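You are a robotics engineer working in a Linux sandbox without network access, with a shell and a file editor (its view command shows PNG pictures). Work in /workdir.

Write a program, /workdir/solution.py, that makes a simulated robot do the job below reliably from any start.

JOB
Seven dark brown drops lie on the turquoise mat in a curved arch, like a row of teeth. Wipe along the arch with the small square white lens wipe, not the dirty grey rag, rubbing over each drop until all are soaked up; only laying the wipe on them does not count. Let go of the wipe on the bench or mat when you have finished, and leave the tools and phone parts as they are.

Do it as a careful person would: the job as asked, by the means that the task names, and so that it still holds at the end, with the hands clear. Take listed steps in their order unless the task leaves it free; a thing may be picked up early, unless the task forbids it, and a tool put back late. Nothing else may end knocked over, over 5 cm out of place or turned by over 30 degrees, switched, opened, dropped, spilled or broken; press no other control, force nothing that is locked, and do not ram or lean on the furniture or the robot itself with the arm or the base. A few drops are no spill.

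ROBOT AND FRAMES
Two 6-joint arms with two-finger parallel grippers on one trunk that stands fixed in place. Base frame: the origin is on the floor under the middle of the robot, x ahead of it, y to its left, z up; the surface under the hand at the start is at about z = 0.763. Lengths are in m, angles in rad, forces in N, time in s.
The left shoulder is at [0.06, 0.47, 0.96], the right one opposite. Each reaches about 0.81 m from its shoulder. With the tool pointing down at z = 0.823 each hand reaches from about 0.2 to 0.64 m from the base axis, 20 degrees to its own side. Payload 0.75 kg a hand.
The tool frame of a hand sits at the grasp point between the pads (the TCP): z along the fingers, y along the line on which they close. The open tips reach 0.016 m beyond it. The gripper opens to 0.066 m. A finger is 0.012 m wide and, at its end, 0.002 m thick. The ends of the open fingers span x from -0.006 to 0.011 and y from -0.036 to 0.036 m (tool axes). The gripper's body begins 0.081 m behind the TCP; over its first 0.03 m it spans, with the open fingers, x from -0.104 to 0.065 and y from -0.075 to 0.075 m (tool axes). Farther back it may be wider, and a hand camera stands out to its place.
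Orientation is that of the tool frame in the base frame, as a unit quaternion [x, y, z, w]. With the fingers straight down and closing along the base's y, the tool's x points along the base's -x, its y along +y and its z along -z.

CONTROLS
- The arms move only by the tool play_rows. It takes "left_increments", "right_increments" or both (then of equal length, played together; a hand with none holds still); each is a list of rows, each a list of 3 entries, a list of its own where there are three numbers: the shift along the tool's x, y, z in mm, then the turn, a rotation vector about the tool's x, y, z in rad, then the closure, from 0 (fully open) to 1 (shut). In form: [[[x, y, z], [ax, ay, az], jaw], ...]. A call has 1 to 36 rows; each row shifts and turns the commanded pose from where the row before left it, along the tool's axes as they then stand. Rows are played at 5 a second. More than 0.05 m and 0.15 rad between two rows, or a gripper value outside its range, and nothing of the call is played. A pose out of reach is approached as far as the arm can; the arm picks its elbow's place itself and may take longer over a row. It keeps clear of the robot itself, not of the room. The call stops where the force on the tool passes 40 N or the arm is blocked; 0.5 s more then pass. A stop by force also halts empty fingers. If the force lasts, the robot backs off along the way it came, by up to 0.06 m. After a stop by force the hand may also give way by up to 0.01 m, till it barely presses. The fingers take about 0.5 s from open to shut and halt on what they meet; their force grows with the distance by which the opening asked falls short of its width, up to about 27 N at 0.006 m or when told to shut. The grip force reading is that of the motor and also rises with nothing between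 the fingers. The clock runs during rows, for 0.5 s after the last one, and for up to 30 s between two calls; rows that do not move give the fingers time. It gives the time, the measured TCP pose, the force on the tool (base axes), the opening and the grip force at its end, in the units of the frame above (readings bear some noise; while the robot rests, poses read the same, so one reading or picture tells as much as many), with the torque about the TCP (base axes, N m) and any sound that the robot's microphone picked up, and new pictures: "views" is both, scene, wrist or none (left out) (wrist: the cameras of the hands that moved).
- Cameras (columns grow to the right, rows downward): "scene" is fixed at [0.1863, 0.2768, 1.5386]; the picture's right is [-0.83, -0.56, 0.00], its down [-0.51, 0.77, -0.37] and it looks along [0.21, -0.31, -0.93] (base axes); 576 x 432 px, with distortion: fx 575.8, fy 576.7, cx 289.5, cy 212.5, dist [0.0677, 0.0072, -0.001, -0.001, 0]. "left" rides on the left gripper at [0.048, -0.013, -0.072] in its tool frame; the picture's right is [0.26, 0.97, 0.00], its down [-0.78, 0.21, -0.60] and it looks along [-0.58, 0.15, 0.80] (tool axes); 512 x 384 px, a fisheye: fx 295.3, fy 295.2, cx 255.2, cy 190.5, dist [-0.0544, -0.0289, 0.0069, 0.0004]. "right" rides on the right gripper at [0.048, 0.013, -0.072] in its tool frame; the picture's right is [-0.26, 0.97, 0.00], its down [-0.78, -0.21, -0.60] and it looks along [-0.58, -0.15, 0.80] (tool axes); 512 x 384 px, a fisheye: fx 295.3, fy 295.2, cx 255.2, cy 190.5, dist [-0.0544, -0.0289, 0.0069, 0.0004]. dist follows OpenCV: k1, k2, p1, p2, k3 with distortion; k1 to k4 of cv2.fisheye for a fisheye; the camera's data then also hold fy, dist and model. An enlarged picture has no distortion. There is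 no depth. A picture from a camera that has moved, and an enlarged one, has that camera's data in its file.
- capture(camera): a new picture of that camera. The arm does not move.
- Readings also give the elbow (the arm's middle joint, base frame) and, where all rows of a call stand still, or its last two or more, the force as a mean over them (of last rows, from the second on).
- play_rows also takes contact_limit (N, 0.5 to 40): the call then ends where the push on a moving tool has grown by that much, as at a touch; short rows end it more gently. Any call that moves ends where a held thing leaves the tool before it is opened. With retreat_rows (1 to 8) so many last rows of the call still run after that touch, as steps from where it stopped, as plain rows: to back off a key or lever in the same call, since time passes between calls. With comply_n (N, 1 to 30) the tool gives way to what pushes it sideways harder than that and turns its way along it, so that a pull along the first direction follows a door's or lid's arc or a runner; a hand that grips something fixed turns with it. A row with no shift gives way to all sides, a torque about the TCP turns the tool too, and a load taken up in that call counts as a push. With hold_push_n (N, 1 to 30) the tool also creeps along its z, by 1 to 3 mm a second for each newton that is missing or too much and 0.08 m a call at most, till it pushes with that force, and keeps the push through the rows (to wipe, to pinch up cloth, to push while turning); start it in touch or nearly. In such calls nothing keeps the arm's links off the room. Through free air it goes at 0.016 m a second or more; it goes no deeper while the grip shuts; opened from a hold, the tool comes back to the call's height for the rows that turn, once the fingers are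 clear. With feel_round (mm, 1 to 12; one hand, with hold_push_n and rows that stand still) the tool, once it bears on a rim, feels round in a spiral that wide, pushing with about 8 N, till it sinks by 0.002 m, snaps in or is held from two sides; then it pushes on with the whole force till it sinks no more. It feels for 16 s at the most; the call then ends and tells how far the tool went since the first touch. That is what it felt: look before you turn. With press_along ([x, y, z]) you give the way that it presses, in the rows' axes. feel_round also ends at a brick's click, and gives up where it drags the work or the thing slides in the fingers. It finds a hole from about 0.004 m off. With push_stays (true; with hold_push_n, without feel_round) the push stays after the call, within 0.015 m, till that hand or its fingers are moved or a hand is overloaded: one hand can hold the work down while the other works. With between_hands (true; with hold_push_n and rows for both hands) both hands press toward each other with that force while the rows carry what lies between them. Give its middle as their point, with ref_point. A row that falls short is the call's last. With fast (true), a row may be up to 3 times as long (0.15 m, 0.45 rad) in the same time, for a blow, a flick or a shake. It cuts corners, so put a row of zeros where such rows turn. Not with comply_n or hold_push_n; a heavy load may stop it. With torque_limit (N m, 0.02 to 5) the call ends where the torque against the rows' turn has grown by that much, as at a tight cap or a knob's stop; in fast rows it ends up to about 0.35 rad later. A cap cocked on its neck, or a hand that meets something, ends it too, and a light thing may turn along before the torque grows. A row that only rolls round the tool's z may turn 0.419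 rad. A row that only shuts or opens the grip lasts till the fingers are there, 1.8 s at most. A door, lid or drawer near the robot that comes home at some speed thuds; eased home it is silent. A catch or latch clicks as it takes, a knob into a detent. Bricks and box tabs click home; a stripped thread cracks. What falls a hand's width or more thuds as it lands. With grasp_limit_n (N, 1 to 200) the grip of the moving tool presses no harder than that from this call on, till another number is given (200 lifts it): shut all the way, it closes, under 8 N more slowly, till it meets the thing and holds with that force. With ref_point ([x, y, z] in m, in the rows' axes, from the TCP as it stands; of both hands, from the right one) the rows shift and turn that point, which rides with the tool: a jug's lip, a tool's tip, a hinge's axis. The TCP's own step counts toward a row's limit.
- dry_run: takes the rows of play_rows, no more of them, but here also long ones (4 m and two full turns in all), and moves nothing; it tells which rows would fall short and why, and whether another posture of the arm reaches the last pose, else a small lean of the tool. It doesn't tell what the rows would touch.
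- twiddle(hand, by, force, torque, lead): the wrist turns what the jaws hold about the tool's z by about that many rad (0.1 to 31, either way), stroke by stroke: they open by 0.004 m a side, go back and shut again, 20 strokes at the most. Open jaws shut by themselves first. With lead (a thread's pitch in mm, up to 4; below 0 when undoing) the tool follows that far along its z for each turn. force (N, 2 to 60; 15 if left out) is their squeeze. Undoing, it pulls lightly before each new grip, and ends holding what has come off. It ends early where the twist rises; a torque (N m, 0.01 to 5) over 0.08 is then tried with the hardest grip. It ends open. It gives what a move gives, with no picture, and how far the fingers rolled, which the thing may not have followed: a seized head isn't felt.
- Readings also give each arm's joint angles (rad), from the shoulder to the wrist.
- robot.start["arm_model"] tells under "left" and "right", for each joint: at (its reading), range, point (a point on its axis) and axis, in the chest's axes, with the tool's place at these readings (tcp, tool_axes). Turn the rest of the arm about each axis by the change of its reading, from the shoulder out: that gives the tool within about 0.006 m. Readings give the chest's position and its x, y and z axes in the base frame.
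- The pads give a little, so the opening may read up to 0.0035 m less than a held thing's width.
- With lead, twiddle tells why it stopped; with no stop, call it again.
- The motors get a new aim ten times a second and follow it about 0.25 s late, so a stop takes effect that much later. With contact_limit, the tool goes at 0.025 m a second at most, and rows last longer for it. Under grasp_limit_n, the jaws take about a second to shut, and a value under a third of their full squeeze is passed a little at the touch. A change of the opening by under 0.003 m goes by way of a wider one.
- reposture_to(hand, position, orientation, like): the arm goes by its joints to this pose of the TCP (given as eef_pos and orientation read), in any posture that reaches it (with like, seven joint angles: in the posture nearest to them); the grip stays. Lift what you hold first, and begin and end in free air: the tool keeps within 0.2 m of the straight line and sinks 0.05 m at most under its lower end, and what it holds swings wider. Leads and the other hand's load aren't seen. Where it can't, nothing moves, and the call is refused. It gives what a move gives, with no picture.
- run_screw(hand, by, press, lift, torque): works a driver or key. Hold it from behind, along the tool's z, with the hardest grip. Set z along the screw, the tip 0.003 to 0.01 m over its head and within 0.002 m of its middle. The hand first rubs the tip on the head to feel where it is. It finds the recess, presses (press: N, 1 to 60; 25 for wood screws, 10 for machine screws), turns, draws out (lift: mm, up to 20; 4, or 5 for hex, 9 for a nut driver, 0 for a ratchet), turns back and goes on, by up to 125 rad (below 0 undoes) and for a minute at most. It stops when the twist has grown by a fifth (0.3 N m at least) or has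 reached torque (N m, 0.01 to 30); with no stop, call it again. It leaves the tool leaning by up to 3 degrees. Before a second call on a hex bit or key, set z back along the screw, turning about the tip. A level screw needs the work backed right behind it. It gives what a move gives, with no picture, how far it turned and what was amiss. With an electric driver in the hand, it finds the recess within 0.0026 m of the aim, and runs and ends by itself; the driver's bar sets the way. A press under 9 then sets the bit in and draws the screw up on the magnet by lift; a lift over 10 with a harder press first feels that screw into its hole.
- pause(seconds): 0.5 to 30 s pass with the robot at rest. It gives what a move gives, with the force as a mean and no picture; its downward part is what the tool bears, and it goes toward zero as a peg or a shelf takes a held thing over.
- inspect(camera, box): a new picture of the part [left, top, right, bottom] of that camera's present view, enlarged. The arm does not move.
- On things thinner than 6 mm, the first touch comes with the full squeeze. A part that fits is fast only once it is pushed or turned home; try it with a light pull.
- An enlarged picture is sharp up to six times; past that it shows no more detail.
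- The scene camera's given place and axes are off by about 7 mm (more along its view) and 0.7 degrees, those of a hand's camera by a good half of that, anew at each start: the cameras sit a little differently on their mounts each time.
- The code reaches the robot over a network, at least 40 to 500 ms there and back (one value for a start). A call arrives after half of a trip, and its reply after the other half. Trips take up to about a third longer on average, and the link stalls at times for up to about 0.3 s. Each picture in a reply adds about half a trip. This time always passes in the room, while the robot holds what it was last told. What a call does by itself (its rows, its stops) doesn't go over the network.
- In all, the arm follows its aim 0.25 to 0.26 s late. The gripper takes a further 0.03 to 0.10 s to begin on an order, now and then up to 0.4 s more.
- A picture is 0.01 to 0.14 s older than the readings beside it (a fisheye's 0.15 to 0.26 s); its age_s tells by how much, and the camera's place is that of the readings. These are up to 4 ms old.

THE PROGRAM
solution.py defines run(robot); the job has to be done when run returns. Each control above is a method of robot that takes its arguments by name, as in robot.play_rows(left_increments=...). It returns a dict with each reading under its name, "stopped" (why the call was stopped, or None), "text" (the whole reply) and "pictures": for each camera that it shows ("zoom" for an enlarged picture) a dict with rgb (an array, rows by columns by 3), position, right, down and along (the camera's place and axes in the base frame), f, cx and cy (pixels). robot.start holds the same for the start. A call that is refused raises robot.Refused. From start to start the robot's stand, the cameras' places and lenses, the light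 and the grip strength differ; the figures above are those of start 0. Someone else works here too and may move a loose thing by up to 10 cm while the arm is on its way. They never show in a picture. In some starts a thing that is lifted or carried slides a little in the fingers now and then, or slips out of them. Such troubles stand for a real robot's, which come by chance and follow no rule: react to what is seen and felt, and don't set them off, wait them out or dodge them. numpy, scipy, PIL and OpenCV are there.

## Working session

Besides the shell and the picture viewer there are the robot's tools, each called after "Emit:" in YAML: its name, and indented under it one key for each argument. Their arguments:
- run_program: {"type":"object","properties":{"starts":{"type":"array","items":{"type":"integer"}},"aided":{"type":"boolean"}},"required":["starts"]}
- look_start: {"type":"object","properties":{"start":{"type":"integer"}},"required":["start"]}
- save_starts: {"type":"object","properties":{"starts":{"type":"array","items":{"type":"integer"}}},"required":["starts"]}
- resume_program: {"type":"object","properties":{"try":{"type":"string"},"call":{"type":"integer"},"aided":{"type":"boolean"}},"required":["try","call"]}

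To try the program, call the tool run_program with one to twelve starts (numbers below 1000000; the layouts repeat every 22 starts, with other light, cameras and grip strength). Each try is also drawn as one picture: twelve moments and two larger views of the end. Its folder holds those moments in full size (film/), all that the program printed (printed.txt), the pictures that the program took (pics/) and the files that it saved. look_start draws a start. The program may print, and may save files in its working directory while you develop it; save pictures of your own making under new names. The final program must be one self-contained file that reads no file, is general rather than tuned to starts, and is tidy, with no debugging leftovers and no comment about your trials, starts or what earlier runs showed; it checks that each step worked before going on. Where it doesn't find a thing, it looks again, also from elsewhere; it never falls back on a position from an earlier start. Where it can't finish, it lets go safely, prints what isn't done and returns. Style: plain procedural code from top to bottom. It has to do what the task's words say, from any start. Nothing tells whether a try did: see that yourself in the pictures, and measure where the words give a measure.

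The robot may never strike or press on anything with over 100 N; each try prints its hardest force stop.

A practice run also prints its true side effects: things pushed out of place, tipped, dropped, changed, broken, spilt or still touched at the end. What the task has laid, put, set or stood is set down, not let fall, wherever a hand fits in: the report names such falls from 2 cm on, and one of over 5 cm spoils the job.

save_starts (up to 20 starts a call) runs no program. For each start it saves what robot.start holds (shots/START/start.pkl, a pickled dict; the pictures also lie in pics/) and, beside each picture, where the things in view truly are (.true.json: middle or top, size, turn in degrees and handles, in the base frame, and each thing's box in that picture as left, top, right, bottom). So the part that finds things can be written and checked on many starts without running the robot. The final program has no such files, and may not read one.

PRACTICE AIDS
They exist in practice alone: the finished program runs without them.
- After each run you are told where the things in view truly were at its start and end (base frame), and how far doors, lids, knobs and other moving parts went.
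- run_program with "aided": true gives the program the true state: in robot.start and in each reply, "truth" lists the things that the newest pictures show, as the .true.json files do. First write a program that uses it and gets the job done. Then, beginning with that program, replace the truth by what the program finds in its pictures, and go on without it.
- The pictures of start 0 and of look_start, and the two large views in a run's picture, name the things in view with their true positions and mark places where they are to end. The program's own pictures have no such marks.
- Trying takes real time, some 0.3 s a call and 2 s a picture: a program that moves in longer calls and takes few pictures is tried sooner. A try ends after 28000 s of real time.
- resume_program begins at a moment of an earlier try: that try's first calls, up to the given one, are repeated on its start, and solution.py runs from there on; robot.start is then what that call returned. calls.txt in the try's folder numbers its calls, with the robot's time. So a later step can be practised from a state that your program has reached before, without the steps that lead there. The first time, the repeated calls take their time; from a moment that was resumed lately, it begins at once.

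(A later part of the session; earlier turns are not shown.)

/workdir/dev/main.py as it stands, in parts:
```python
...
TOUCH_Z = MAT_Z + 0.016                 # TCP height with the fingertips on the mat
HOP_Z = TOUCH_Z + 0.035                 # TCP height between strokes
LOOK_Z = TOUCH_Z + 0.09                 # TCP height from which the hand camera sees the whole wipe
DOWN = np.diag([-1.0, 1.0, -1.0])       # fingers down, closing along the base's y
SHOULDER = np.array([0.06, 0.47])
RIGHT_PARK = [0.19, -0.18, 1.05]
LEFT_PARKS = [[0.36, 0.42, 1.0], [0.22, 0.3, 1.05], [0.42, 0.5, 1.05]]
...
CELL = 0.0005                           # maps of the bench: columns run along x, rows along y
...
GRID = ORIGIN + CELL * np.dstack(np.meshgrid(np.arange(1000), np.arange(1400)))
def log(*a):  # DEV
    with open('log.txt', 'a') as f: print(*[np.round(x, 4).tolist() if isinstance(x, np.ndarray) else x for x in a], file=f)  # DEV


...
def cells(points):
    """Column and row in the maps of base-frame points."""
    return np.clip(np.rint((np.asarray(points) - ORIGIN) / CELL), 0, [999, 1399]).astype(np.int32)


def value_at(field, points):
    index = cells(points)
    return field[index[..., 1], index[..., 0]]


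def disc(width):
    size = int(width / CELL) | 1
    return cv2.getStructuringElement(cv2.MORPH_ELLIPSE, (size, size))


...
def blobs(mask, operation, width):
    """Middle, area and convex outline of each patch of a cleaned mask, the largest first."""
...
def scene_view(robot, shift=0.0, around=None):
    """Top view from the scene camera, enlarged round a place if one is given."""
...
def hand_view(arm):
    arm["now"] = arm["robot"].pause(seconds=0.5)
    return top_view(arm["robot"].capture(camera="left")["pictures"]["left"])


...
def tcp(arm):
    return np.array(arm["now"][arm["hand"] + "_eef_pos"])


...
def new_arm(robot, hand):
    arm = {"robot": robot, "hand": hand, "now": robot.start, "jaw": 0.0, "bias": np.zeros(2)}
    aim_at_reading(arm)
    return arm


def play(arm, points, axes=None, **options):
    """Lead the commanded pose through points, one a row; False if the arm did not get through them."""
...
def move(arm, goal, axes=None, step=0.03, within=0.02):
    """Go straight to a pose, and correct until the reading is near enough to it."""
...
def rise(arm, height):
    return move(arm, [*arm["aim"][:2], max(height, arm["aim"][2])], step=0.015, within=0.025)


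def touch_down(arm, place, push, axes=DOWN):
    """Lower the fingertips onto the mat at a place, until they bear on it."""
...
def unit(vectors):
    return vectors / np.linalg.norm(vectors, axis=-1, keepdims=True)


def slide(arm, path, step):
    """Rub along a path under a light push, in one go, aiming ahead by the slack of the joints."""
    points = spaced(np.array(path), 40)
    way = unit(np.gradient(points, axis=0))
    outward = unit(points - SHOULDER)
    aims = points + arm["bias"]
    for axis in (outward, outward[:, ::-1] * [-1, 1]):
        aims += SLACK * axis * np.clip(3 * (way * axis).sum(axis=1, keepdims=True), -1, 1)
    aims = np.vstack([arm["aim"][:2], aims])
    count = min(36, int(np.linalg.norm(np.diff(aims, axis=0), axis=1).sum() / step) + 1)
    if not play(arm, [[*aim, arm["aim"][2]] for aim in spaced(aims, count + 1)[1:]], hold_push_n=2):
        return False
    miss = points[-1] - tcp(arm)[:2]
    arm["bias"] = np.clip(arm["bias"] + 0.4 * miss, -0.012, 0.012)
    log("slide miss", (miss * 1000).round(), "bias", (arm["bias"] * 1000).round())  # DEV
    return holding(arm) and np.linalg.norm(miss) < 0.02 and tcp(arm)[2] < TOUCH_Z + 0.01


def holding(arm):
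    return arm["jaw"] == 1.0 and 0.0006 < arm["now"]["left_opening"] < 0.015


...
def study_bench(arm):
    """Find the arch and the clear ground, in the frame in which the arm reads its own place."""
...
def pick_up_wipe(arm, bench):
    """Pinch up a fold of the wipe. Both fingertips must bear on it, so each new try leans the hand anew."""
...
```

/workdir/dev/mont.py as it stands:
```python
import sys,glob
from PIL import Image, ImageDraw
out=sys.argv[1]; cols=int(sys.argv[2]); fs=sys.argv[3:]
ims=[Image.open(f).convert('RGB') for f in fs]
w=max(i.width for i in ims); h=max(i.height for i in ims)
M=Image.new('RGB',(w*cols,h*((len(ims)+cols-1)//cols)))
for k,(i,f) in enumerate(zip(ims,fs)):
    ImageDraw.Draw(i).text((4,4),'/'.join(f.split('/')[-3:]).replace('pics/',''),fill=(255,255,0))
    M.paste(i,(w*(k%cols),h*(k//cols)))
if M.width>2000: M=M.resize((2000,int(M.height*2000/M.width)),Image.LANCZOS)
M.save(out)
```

View /workdir/runs/015_start1/film.png

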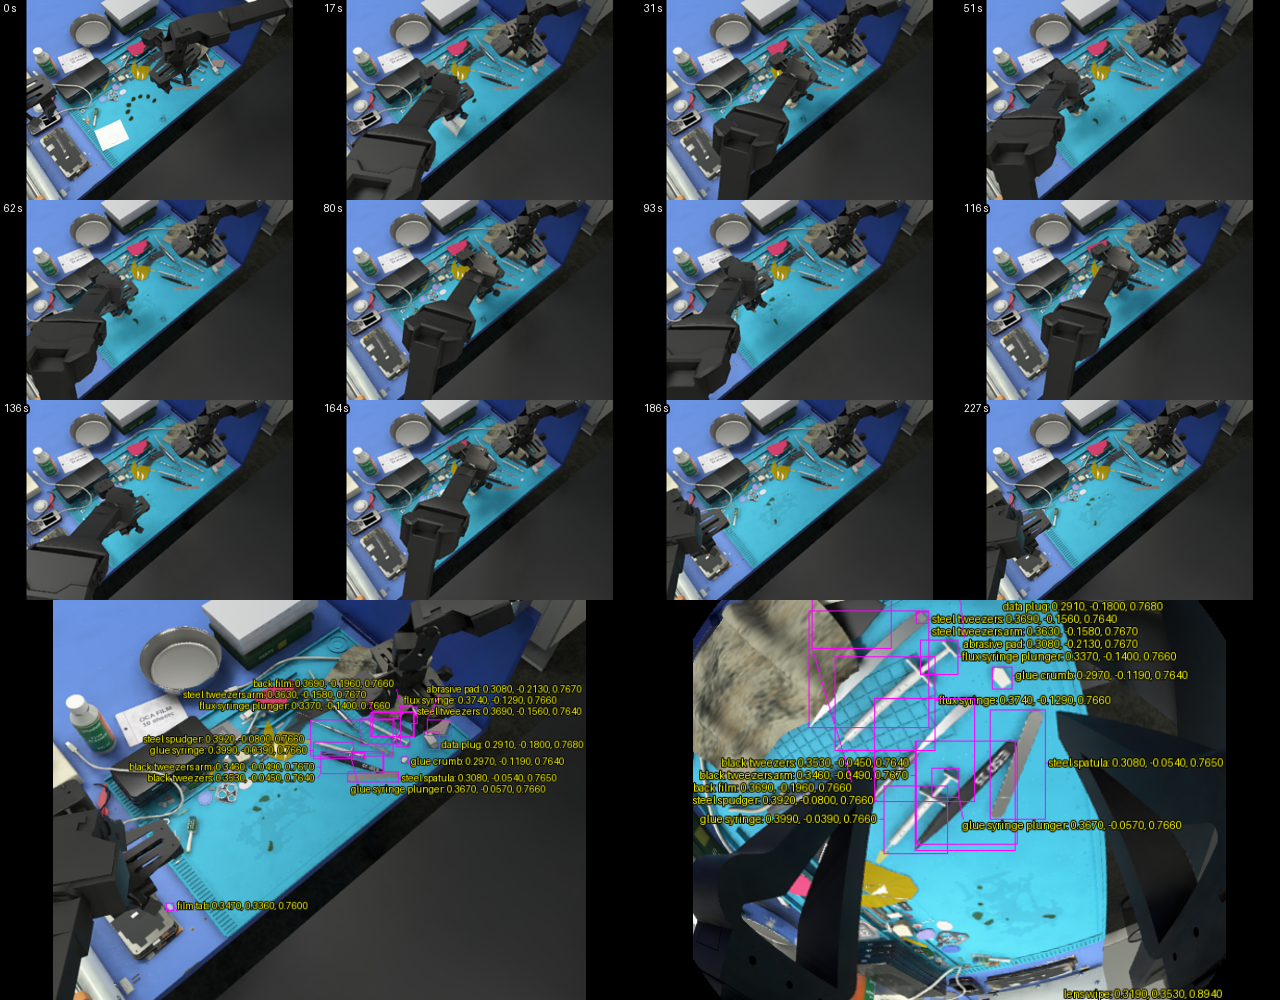

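```bash
cd /workdir && ls runs/01[0-8]*/pics/*left.png | grep -v 000_ | tr '\n' ' '; python dev/mont.py /tmp/m.png 3 $(ls runs/01[1346]*/pics/*left.png | grep -v 000_ | tail -9)
```

```text
runs/011_start2/pics/076_left.png runs/013_start2/pics/098_left.png runs/013_start2/pics/101_left.png runs/013_start2/pics/116_left.png runs/013_start2/pics/126_left.png runs/013_start2/pics/129_left.png runs/013_start2/pics/137_left.png runs/013_start2/pics/141_left.png runs/013_start2/pics/149_left.png runs/013_start2/pics/153_left.png runs/013_start2/pics/161_left.png runs/016_start1/pics/046_left.png runs/016_start1/pics/084_left.png runs/016_start1/pics/122_left.png runs/017_start2/pics/040_left.png runs/017_start2/pics/043_left.png runs/017_start2/pics/048_left.png runs/017_start2/pics/059_left.png runs/017_start2/pics/064_left.png runs/017_start2/pics/078_left.png runs/018_start2/pics/041_left.png 
```

View /tmp/m.png

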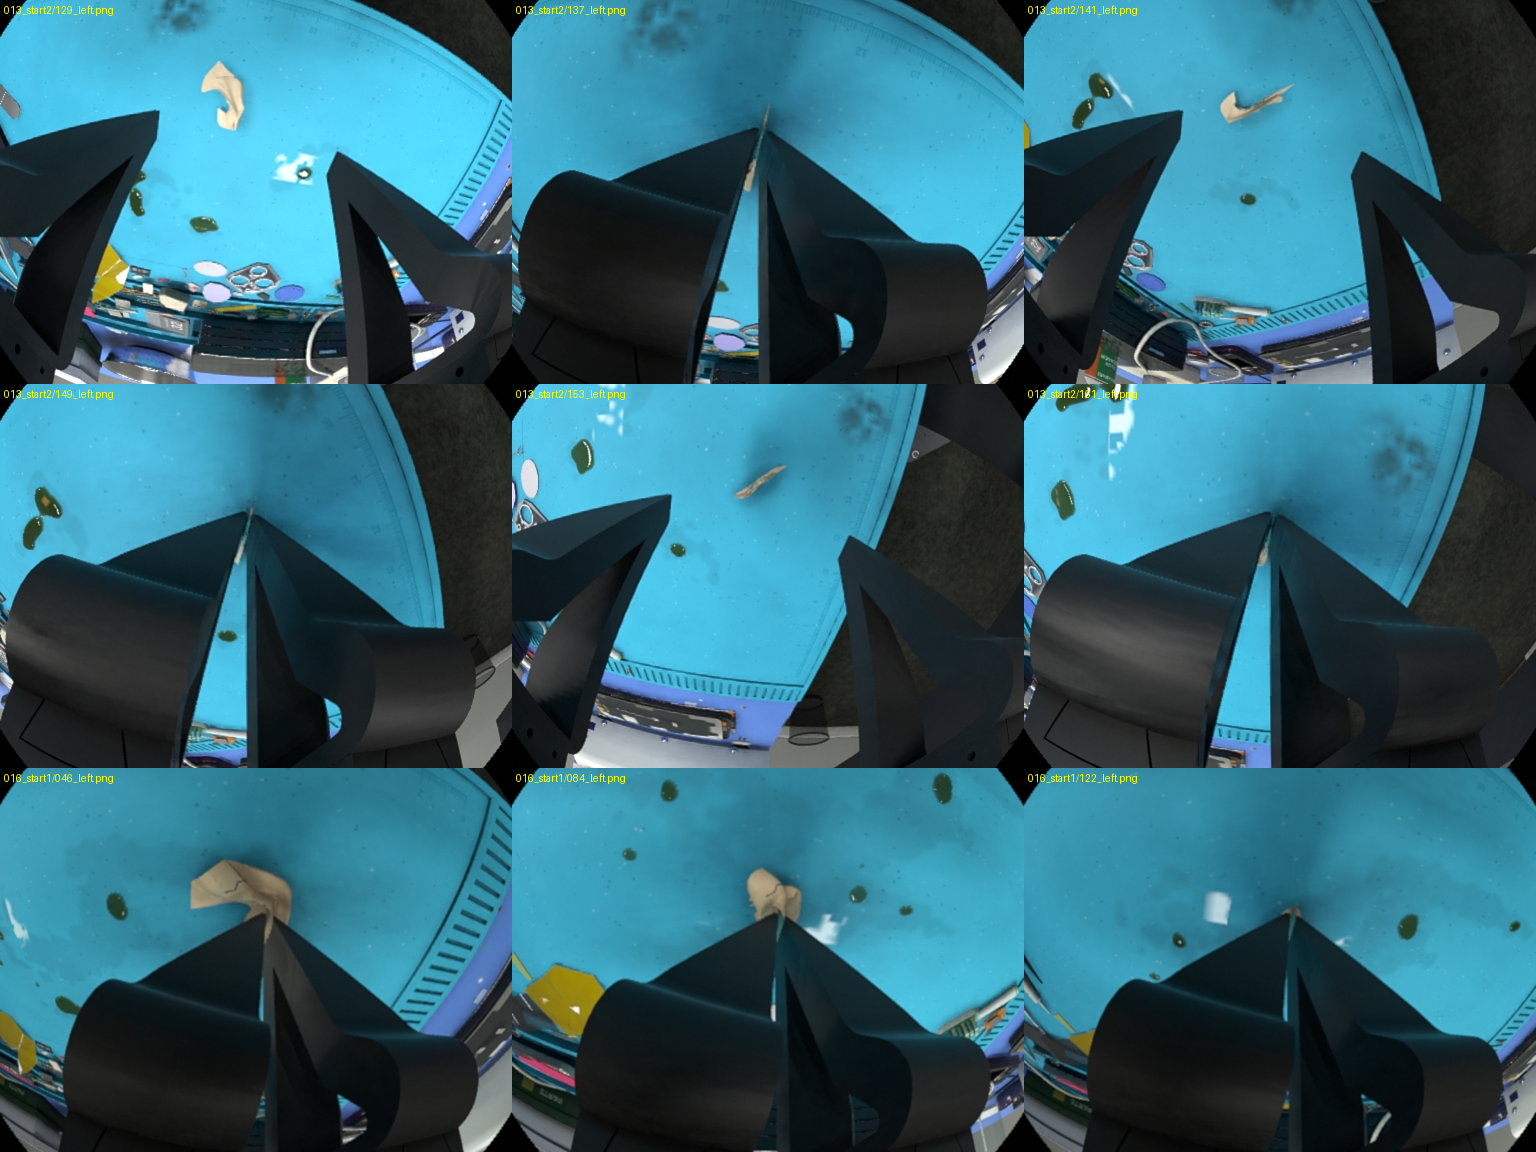

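```bash
cd /workdir && cp dev/main.py dev/main_v1.py && python - <<'E'
s=open('dev/main.py').read()
s=s.replace('''SHOULDER = np''','''ASIDE = Rotation.from_rotvec([-0.7, 0, 0]).as_matrix() @ DOWN       # hand leaning to the left
SHOULDER = np''')
s=s.replace('''def slide(arm, path, step):''','''def slide(arm, path):''').replace("axis=1).sum() / step) + 1)","axis=1).sum() / 0.0045) + 1)")
s+='''

def rub(arm, bench, path):
    """Rub along a path with the wipe; where that fails, take the wipe up again if need be and repeat."""
    cv2.polylines(bench["wet"], [cells(path)], False, 1, int(0.028 / CELL))
    for _ in range(4):
        if not (holding(arm) or pick_up_wipe(arm, bench)):
            return False
        there = tcp(arm)[2] < TOUCH_Z + 0.008 and np.linalg.norm(tcp(arm)[:2] - path[0]) < 0.015
        done = (there or rise(arm, HOP_Z) and touch_down(arm, path[0] + arm["bias"], 2)) and slide(arm, path)
        bench["wipe"] = tcp(arm)[:2]
        if done:
            return True
    return False


def rub_arch(arm, bench):
    """Rub forth and back along the whole arch, twice, running out onto bare mat at both ends."""
    arch = bench["arch"]
    outward = unit(arch - (arch[0] + arch[-1]) / 2)
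    for way, offset in ((1, 0), (-1, 0), (1, 0.004), (-1, -0.004)):
        line = (arch + offset * outward)[::way]
        first, last = line[[0, -1]] + 0.04 * unit(line[[0, -1]] - line[[1, -2]])
        if not rub(arm, bench, np.array([first, *line, last])):
            return False
    return True


def find_puddles(arm, bench):
    """Hold the wipe aside and see what liquid is left, the largest puddle first; None if the view is blocked."""
    arch = bench["arch"]
    rise(arm, HOP_Z)
    lookout = [arch[:, 0].mean() - 0.035, arch[0, 1] + 0.085, LOOK_Z - 0.02]
    for place, axes in [(lookout, ASIDE)] + [(park, DOWN) for park in LEFT_PARKS]:
        move(arm, place, axes)
        view = scene_view(arm["robot"], bench["shift"], arch.mean(axis=0) - [0.02, 0])
        log("hidden", np.sum(view["dark"] & bench["wet"]) * CELL ** 2 * 1e6)  # DEV
        if np.sum(view["dark"] & bench["wet"]) * CELL ** 2 < 2e-4:
            break
    else:
        return None
    free = cv2.morphologyEx(view["mat"] | bench["wet"], cv2.MORPH_CLOSE, disc(0.003))
    bench["room"] = CELL * cv2.distanceTransform(free, cv2.DIST_L2, 5)
    near = cv2.dilate(bench["wet"], disc(0.03)) & bench["clear"]
    found = [(middle, area) for middle, area, _ in blobs(view["liquid"], cv2.MORPH_CLOSE, 0.002)
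             if area > 2e-6 and value_at(near, middle)]
    log("SURVEY t", arm["now"]["time"], "area", round(sum(a for _, a in found) * 1e6), [(round(a * 1e6), *m.round(3).tolist()) for m, a in found])  # DEV
    return found


def stroke_through(bench, middle, area, sideways):
    """A straight stroke through a puddle, out onto the mat that has been rubbed least, clear of other things."""
    reach = min(0.025 + 700 * area, 0.06)
    best = None
    for angle in np.radians(np.arange(0, 360, 15)):
        way = np.array([np.cos(angle), np.sin(angle)])
        path = middle + sideways * way[::-1] * [-1, 1] + np.linspace(-0.02, reach, 20)[:, None] * way
        cost = (value_at(bench["rubbed"], path[8:]).mean() + 0.7 * abs(way[0])
                + 300 * max(0, 0.024 - value_at(bench["room"], path).min())
                + 60 * max(0, 0.02 - np.linalg.norm(bench["arch"] - path[-1], axis=1).min()))
        if best is None or cost < best[0]:
            best = cost, path
    bench["rubbed"] += cv2.polylines(np.zeros_like(bench["wet"]), [cells(best[1][5:])], False, 1, int(0.014 / CELL))
    log("STROKE", round(area * 1e6), middle, "to", best[1][-1], "cost", round(best[0], 2))  # DEV
    return best[1]


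def rub_leftovers(arm, bench):
    """Rub over whatever liquid is still to be seen, until none gathers again."""
    for sideways in (0, 0, 0.003, -0.003) * 4:
        puddles = find_puddles(arm, bench)
        if puddles == []:
            arm["now"] = arm["robot"].pause(seconds=20)
            puddles = find_puddles(arm, bench)
        if not puddles:
            return puddles == []
        for middle, area in puddles[:6]:
            if not rub(arm, bench, stroke_through(bench, middle, area, sideways)):
                return False
    return find_puddles(arm, bench) == []


def put_down_wipe(arm, bench):
    """Lay the wipe on the mat where it was found, let go, and see that it stays there."""
    place = bench["home"]
    for _ in range(4):
        rise(arm, HOP_Z)
        touch_down(arm, place, 2)
        arm["jaw"] = 0.5
        play(arm, [arm["aim"] + [0, 0, 0.012]] * 4)
        arm["jaw"] = 0.0
        rise(arm, HOP_Z)
        move(arm, [*place - [0.05, 0], HOP_Z])
        lying = hand_view(arm)["pale"] & (np.linalg.norm(GRID - place - [0.01, 0], axis=2) < 0.035)
        log("lying", lying.sum() * CELL ** 2 * 1e6)  # DEV
        if lying.sum() * CELL ** 2 > 6e-5:
            return True
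    return False


def run(robot):
    move(new_arm(robot, "right"), RIGHT_PARK)
    arm = new_arm(robot, "left")
    bench = study_bench(arm)
    pick_up_wipe(arm, bench)
    bench["home"] = bench["wipe"] - [0, 0.01]
    bench["rubbed"] = cv2.polylines(np.zeros_like(bench["wet"]), [cells(bench["arch"])], False, 2, int(0.018 / CELL))
    log("arch rubbed", rub_arch(arm, bench))
    log("clean", rub_leftovers(arm, bench))
    log("put down", put_down_wipe(arm, bench))
    rise(arm, LOOK_Z + 0.06)
    move(arm, LEFT_PARKS[0], DOWN)
    robot.pause(seconds=20); scene_view(robot, bench["shift"], bench["arch"].mean(axis=0) - [0.02, -0.02])  # DEV
'''
open('dev/main.py','w').write(s)
E
cp dev/main.py solution.py; python -c "import solution"
```

```text
(no output)
```

Emit:
run_program:
  starts: [7,31,5]

```text
start 7: the program ran to its end; ended at 1389 s after 757 calls; force stops 6, the hardest at 40 N; side effects: none; picture: runs/020_start7/film.png
truly, at the start (base frame, m): lens wipe middle [0.34, 0.24, 0.764], its own corners [[0.315, 0.292, 0.767], [0.293, 0.206, 0.763], [0.365, 0.189, 0.764], [0.386, 0.274, 0.766]], 100% lying open; steel spatula middle [0.308, -0.054, 0.765], turned 54.0 degrees; black tweezers arm middle [0.346, -0.049, 0.767], turned to 3.0 degrees (shut 3.0, open 0.0); black tweezers middle [0.353, -0.045, 0.764], turned 29.0 degrees; glue syringe plunger middle [0.367, -0.058, 0.766], slid to 0.0 (shut 0.0, open 0.019); laminator lid middle [0.386, 0.602, 0.861], turned to -0.0 degrees (shut 0.0, open 100.0); glue syringe middle [0.399, -0.039, 0.766], turned -150.0 degrees; glue crumb middle [0.297, -0.119, 0.764], turned -90.0 degrees; new screen middle [0.393, 0.38, 0.769], turned -178.0 degrees; steel spudger middle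 [0.392, -0.08, 0.766], turned 23.0 degrees; open phone frame middle [0.385, 0.378, 0.765], turned 179.0 degrees; backlight panel middle [0.377, 0.375, 0.761], turned -177.0 degrees; spray pump middle [0.585, 0.427, 0.924], slid to -0.0 (shut 0.0, open 0.006); flux syringe plunger middle [0.337, -0.14, 0.766], slid to 0.0 (shut 0.0, open 0.019); tape wad middle [0.291, 0.442, 0.761], turned -90.0 degrees; flux syringe middle [0.374, -0.129, 0.766], turned -164.0 degrees
truly, at the end (base frame, m): lens wipe middle [0.346, 0.232, 0.764], its own corners [[0.336, 0.232, 0.764], [0.34, 0.229, 0.763], [0.358, 0.228, 0.763], [0.355, 0.23, 0.763]], 7% lying open; laminator lid middle [0.386, 0.602, 0.861], turned to -0.0 degrees (shut 0.0, open 100.0); spray pump middle [0.585, 0.427, 0.924], slid to -0.0 (shut 0.0, open 0.006); new screen middle [0.393, 0.38, 0.769], turned -178.0 degrees; open phone frame middle [0.385, 0.378, 0.765], turned 179.0 degrees; backlight panel middle [0.377, 0.375, 0.761], turned -177.0 degrees; contact strip middle [0.294, 0.427, 0.76], turned -90.0 degrees; tape wad middle [0.291, 0.442, 0.761], turned -90.0 degrees; contact strip middle [0.288, 0.429, 0.76], turned -90.0 degrees; film tab middle [0.347, 0.336, 0.76], turned -90.0 degrees; nine key middle [0.501, 0.411, 0.774], slid to -0.0 (shut 0.0, open 0.001); six key middle [0.501, 0.404, 0.774], slid to -0.0 (shut 0.0, open 0.001); three key middle [0.5, 0.397, 0.774], slid to -0.0 (shut 0.0, open 0.001); hash key middle [0.502, 0.417, 0.774], slid to -0.0 (shut 0.0, open 0.001); vacuum laminator middle [0.385, 0.602, 0.806], turned -90.0 degrees; foil scrap middle [0.482, 0.439, 0.76], turned -90.0 degrees
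truly, parts that move: black tweezers arm turns from 3 (shut) to 0 (open) degrees: 3 at the start, 3 to 3 on the way, 3 at the end; glue syringe plunger slides from 0 (shut) to 19 (open) mm: 0 at the start, 0 to 0 on the way, 0 at the end; laminator lid turns from 0 (shut) to 100 (open) degrees: -0 at the start, -0 to -0 on the way, -0 at the end; spray pump slides from 0 (shut) to 6 (open) mm: -0 at the start, -0 to -0 on the way, -0 at the end; flux syringe plunger slides from 0 (shut) to 19 (open) mm: 0 at the start, 0 to 0 on the way, 0 at the end; hash key slides from 0 (shut) to 1 (open) mm: -0 at the start, -0 to -0 on the way, -0 at the end; nine key slides from 0 (shut) to 1 (open) mm: -0 at the start, -0 to -0 on the way, -0 at the end; six key slides from 0 (shut) to 1 (open) mm: -0 at the start, -0 to -0 on the way, -0 at the end

start 31: the program ran to its end; ended at 210 s after 142 calls; force stops 0; side effects: none; picture: runs/020_start31/film.png
truly, at the start (base frame, m): lens wipe middle [0.39, 0.19, 0.764], its own corners [[0.365, 0.242, 0.767], [0.343, 0.157, 0.763], [0.415, 0.139, 0.764], [0.436, 0.224, 0.766]], 100% lying open; contact strip middle [0.343, 0.377, 0.76], turned -90.0 degrees; contact strip middle [0.338, 0.379, 0.76], turned -90.0 degrees; tape wad middle [0.341, 0.392, 0.761], turned -90.0 degrees; new screen middle [0.442, 0.33, 0.769], turned -178.0 degrees; open phone frame middle [0.435, 0.328, 0.765], turned 179.0 degrees; backlight panel middle [0.426, 0.325, 0.761], turned -177.0 degrees; film tab middle [0.397, 0.286, 0.76], turned -90.0 degrees; laminator lid middle [0.436, 0.552, 0.861], turned to -0.0 degrees (shut 0.0, open 100.0); laminator power switch middle [0.297, 0.525, 0.809], turned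 to -12.0 degrees (shut -12.0, open 12.0); vacuum laminator middle [0.435, 0.552, 0.806], turned -90.0 degrees; foil scrap middle [0.532, 0.389, 0.76], turned -90.0 degrees; plastic spacer middle [0.537, 0.399, 0.761], turned -90.0 degrees; spray pump middle [0.635, 0.377, 0.924], slid to -0.0 (shut 0.0, open 0.006); charging port flex middle [0.484, 0.216, 0.766], turned -118.0 degrees; okay key middle [0.562, 0.336, 0.774], slid to -0.0 (shut 0.0, open 0.001)
truly, at the end (base frame, m): lens wipe middle [0.38, 0.142, 0.765], its own corners [[0.393, 0.137, 0.763], [0.386, 0.146, 0.772], [0.385, 0.142, 0.765], [0.396, 0.143, 0.763]], 8% lying open; laminator lid middle [0.436, 0.552, 0.861], turned to -0.0 degrees (shut 0.0, open 100.0); laminator power switch middle [0.297, 0.525, 0.809], turned to -12.0 degrees (shut -12.0, open 12.0); tape wad middle [0.341, 0.392, 0.761], turned -90.0 degrees; vacuum laminator middle [0.435, 0.552, 0.806], turned -90.0 degrees; contact strip middle [0.343, 0.377, 0.76], turned -90.0 degrees; contact strip middle [0.338, 0.379, 0.76], turned -90.0 degrees; new screen middle [0.442, 0.33, 0.769], turned -178.0 degrees; open phone frame middle [0.435, 0.328, 0.765], turned 179.0 degrees; backlight panel middle [0.426, 0.325, 0.761], turned -177.0 degrees; film tab middle [0.397, 0.286, 0.76], turned -90.0 degrees; spray pump middle [0.635, 0.377, 0.924], slid to -0.0 (shut 0.0, open 0.006); foil scrap middle [0.532, 0.389, 0.76], turned -90.0 degrees; plastic spacer middle [0.537, 0.399, 0.761], turned -90.0 degrees; hash key middle [0.552, 0.367, 0.774], slid to -0.0 (shut 0.0, open 0.001); nine key middle [0.551, 0.361, 0.774], slid to -0.0 (shut 0.0, open 0.001)
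truly, parts that move: laminator lid turns from 0 (shut) to 100 (open) degrees: -0 at the start, -0 to -0 on the way, -0 at the end; laminator power switch turns from -12 (shut) to 12 (open) degrees: -12 at the start, -12 to -12 on the way, -12 at the end; spray pump slides from 0 (shut) to 6 (open) mm: -0 at the start, -0 to -0 on the way, -0 at the end; okay key slides from 0 (shut) to 1 (open) mm: -0 at the start, -0 to -0 on the way, -0 at the end; hash key slides from 0 (shut) to 1 (open) mm: -0 at the start, -0 to -0 on the way, -0 at the end; nine key slides from 0 (shut) to 1 (open) mm: -0 at the start, -0 to -0 on the way, -0 at the end; black tweezers arm turns from 3 (shut) to 0 (open) degrees: 3 at the start, 3 to 3 on the way, 3 at the end; glue syringe plunger slides from 0 (shut) to 19 (open) mm: 0 at the start, 0 to 0 on the way, 0 at the end

start 5: the program ran to its end; ended at 253 s after 146 calls; force stops 4, the hardest at 40 N; side effects: wipe is still touched; picture: runs/020_start5/film.png
truly, at the start (base frame, m): lens wipe middle [0.39, 0.24, 0.764], its own corners [[0.365, 0.292, 0.767], [0.343, 0.206, 0.763], [0.415, 0.189, 0.764], [0.436, 0.274, 0.766]], 100% lying open; laminator lid middle [0.436, 0.602, 0.861], turned to -0.0 degrees (shut 0.0, open 100.0); tape wad middle [0.341, 0.442, 0.761], turned -90.0 degrees; laminator power switch middle [0.297, 0.575, 0.809], turned to -12.0 degrees (shut -12.0, open 12.0); contact strip middle [0.344, 0.427, 0.76], turned -90.0 degrees; contact strip middle [0.338, 0.429, 0.76], turned -90.0 degrees; new screen middle [0.443, 0.38, 0.769], turned -178.0 degrees; open phone frame middle [0.435, 0.378, 0.765], turned 179.0 degrees; backlight panel middle [0.427, 0.375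, 0.761], turned -177.0 degrees; vacuum laminator middle [0.435, 0.602, 0.806], turned -90.0 degrees; film tab middle [0.397, 0.336, 0.76], turned -90.0 degrees; spray pump middle [0.635, 0.427, 0.924], slid to -0.0 (shut 0.0, open 0.006); steel spatula middle [0.358, -0.054, 0.765], turned 54.0 degrees; black tweezers arm middle [0.396, -0.049, 0.767], turned to 3.0 degrees (shut 3.0, open 0.0); black tweezers middle [0.403, -0.045, 0.764], turned 29.0 degrees; foil scrap middle [0.532, 0.439, 0.76], turned -90.0 degrees
truly, at the end (base frame, m): lens wipe middle [0.361, 0.459, 0.977], its own corners [[0.364, 0.464, 0.981], [0.352, 0.458, 0.978], [0.369, 0.457, 0.967], [0.366, 0.456, 0.967]], 5% lying open; laminator lid middle [0.436, 0.602, 0.861], turned to -0.0 degrees (shut 0.0, open 100.0); contact strip middle [0.344, 0.427, 0.76], turned -90.0 degrees; tape wad middle [0.341, 0.442, 0.761], turned -90.0 degrees; contact strip middle [0.338, 0.429, 0.76], turned -90.0 degrees; new screen middle [0.443, 0.38, 0.769], turned -178.0 degrees; laminator power switch middle [0.297, 0.575, 0.809], turned to -12.0 degrees (shut -12.0, open 12.0); open phone frame middle [0.435, 0.378, 0.765], turned 179.0 degrees; backlight panel middle [0.427, 0.375, 0.761], turned -177.0 degrees; film tab middle [0.397, 0.336, 0.76], turned -90.0 degrees; vacuum laminator middle [0.435, 0.602, 0.806], turned -90.0 degrees; side key middle [0.447, 0.287, 0.766], turned -90.0 degrees; spray pump middle [0.635, 0.427, 0.924], slid to -0.0 (shut 0.0, open 0.006); nine key middle [0.551, 0.411, 0.774], slid to -0.0 (shut 0.0, open 0.001); six key middle [0.551, 0.404, 0.774], slid to -0.0 (shut 0.0, open 0.001); three key middle [0.55, 0.397, 0.774], slid to -0.0 (shut 0.0, open 0.001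)
truly, parts that move: laminator lid turns from 0 (shut) to 100 (open) degrees: -0 at the start, -0 to -0 on the way, -0 at the end; laminator power switch turns from -12 (shut) to 12 (open) degrees: -12 at the start, -12 to -12 on the way, -12 at the end; spray pump slides from 0 (shut) to 6 (open) mm: -0 at the start, -0 to -0 on the way, -0 at the end; black tweezers arm turns from 3 (shut) to 0 (open) degrees: 3 at the start, 3 to 3 on the way, 3 at the end; nine key slides from 0 (shut) to 1 (open) mm: -0 at the start, -0 to -0 on the way, -0 at the end; hash key slides from 0 (shut) to 1 (open) mm: -0 at the start, -0 to -0 on the way, -0 at the end; six key slides from 0 (shut) to 1 (open) mm: -0 at the start, -0 to -0 on the way, -0 at the end; three key slides from 0 (shut) to 1 (open) mm: -0 at the start, -0 to -0 on the way, -0 at the end
```

```bash
cd /workdir && for s in 7 31 5; do echo "== $s"; grep -E "PINCH|SURVEY|rubbed|clean|put down|lying" runs/020_start$s/log.txt | cut -c1-250; done; python dev/mont.py /tmp/m.png 3 $(for s in 7 31 5; do ls runs/020_start$s/pics/*zoom.png | sort -V | sed -n 2p; done) $(for s in 7 31 5; do ls runs/020_start$s/pics/*zoom.png | sort -V| tail -1; done)
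```

```text
== 7
PINCH 0 True 0.0017 8.2
arch rubbed True
SURVEY t 74.2 area 561 [(342, 0.399, 0.122), (160, 0.352, 0.081), (54, 0.38, 0.065), (4, 0.324, 0.054)]
SURVEY t 129.4 area 334 [(115, 0.399, 0.115), (83, 0.392, 0.137), (70, 0.339, 0.132), (40, 0.38, 0.064), (26, 0.379, 0.19)]
SURVEY t 201.6 area 225 [(64, 0.399, 0.115), (56, 0.331, 0.161), (47, 0.38, 0.064), (45, 0.395, 0.138), (13, 0.352, 0.09)]
SURVEY t 275.1 area 240 [(95, 0.391, 0.137), (66, 0.334, 0.156), (22, 0.381, 0.064), (21, 0.401, 0.12), (19, 0.381, 0.031), (11, 0.38, 0.201), (5, 0.381, 0.158)]
SURVEY t 360.3 area 175 [(45, 0.38, 0.031), (43, 0.396, 0.138), (40, 0.334, 0.155), (33, 0.383, 0.157), (11, 0.374, 0.194), (2, 0.346, 0.096)]
SURVEY t 463.7 area 182 [(50, 0.333, 0.159), (49, 0.395, 0.138), (48, 0.382, 0.031), (14, 0.382, 0.158), (11, 0.337, 0.078), (10, 0.402, 0.122)]
SURVEY t 544.5 area 217 [(66, 0.4, 0.114), (59, 0.332, 0.159), (49, 0.382, 0.031), (32, 0.337, 0.108), (10, 0.396, 0.139)]
SURVEY t 608.6 area 174 [(89, 0.332, 0.16), (44, 0.395, 0.139), (30, 0.382, 0.032), (6, 0.337, 0.109), (4, 0.382, 0.158)]
SURVEY t 675.5 area 252 [(101, 0.332, 0.158), (55, 0.374, 0.194), (54, 0.384, 0.032), (26, 0.339, 0.133), (17, 0.382, 0.158)]
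SURVEY t 751.6 area 172 [(55, 0.335, 0.155), (54, 0.384, 0.032), (37, 0.356, 0.111), (19, 0.33, 0.121), (4, 0.382, 0.158), (2, 0.396, 0.139)]
SURVEY t 833.4 area 243 [(60, 0.366, 0.186), (58, 0.329, 0.162), (51, 0.384, 0.032), (41, 0.326, 0.113), (13, 0.395, 0.139), (10, 0.382, 0.159), (10, 0.358, 0.111)]
SURVEY t 915.6 area 274 [(95, 0.368, 0.188), (64, 0.33, 0.162), (41, 0.385, 0.032), (32, 0.356, 0.111), (31, 0.327, 0.114), (8, 0.396, 0.139), (2, 0.402, 0.123)]
SURVEY t 997.2 area 107 [(35, 0.384, 0.033), (22, 0.324, 0.119), (20, 0.358, 0.111), (15, 0.369, 0.214), (8, 0.396, 0.14), (7, 0.329, 0.163)]
SURVEY t 1079.7 area 155 [(56, 0.386, 0.034), (31, 0.356, 0.111), (27, 0.324, 0.114), (26, 0.395, 0.139), (9, 0.375, 0.215), (6, 0.328, 0.165)]
SURVEY t 1165.7 area 185 [(50, 0.328, 0.163), (36, 0.325, 0.114), (32, 0.356, 0.112), (31, 0.385, 0.035), (29, 0.395, 0.139), (6, 0.38, 0.215)]
SURVEY t 1254.7 area 150 [(47, 0.328, 0.163), (27, 0.395, 0.139), (27, 0.39, 0.036), (22, 0.323, 0.118), (15, 0.381, 0.063), (12, 0.359, 0.111)]
SURVEY t 1347.4 area 104 [(45, 0.329, 0.163), (23, 0.396, 0.139), (18, 0.331, 0.14), (16, 0.381, 0.063), (2, 0.314, 0.083)]
clean False
lying 224.75
put down True
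== 31
PINCH 0 True 0.0013 30.8
arch rubbed True
SURVEY t 76.1 area 255 [(115, 0.442, 0.056), (66, 0.394, 0.034), (48, 0.361, 0.091), (25, 0.424, 0.008)]
clean False
lying 61.49999999999999
put down True
== 5
PINCH 0 True 0.0016 33.1
arch rubbed True
SURVEY t 64.3 area 610 [(283, 0.437, 0.103), (170, 0.414, 0.054), (157, 0.418, 0.125)]
SURVEY t 105.1 area 591 [(184, 0.418, 0.126), (162, 0.416, 0.053), (143, 0.435, 0.04), (101, 0.437, 0.103)]
clean False
lying 0.0
lying 0.0
lying 0.0
lying 0.0
put down False
```

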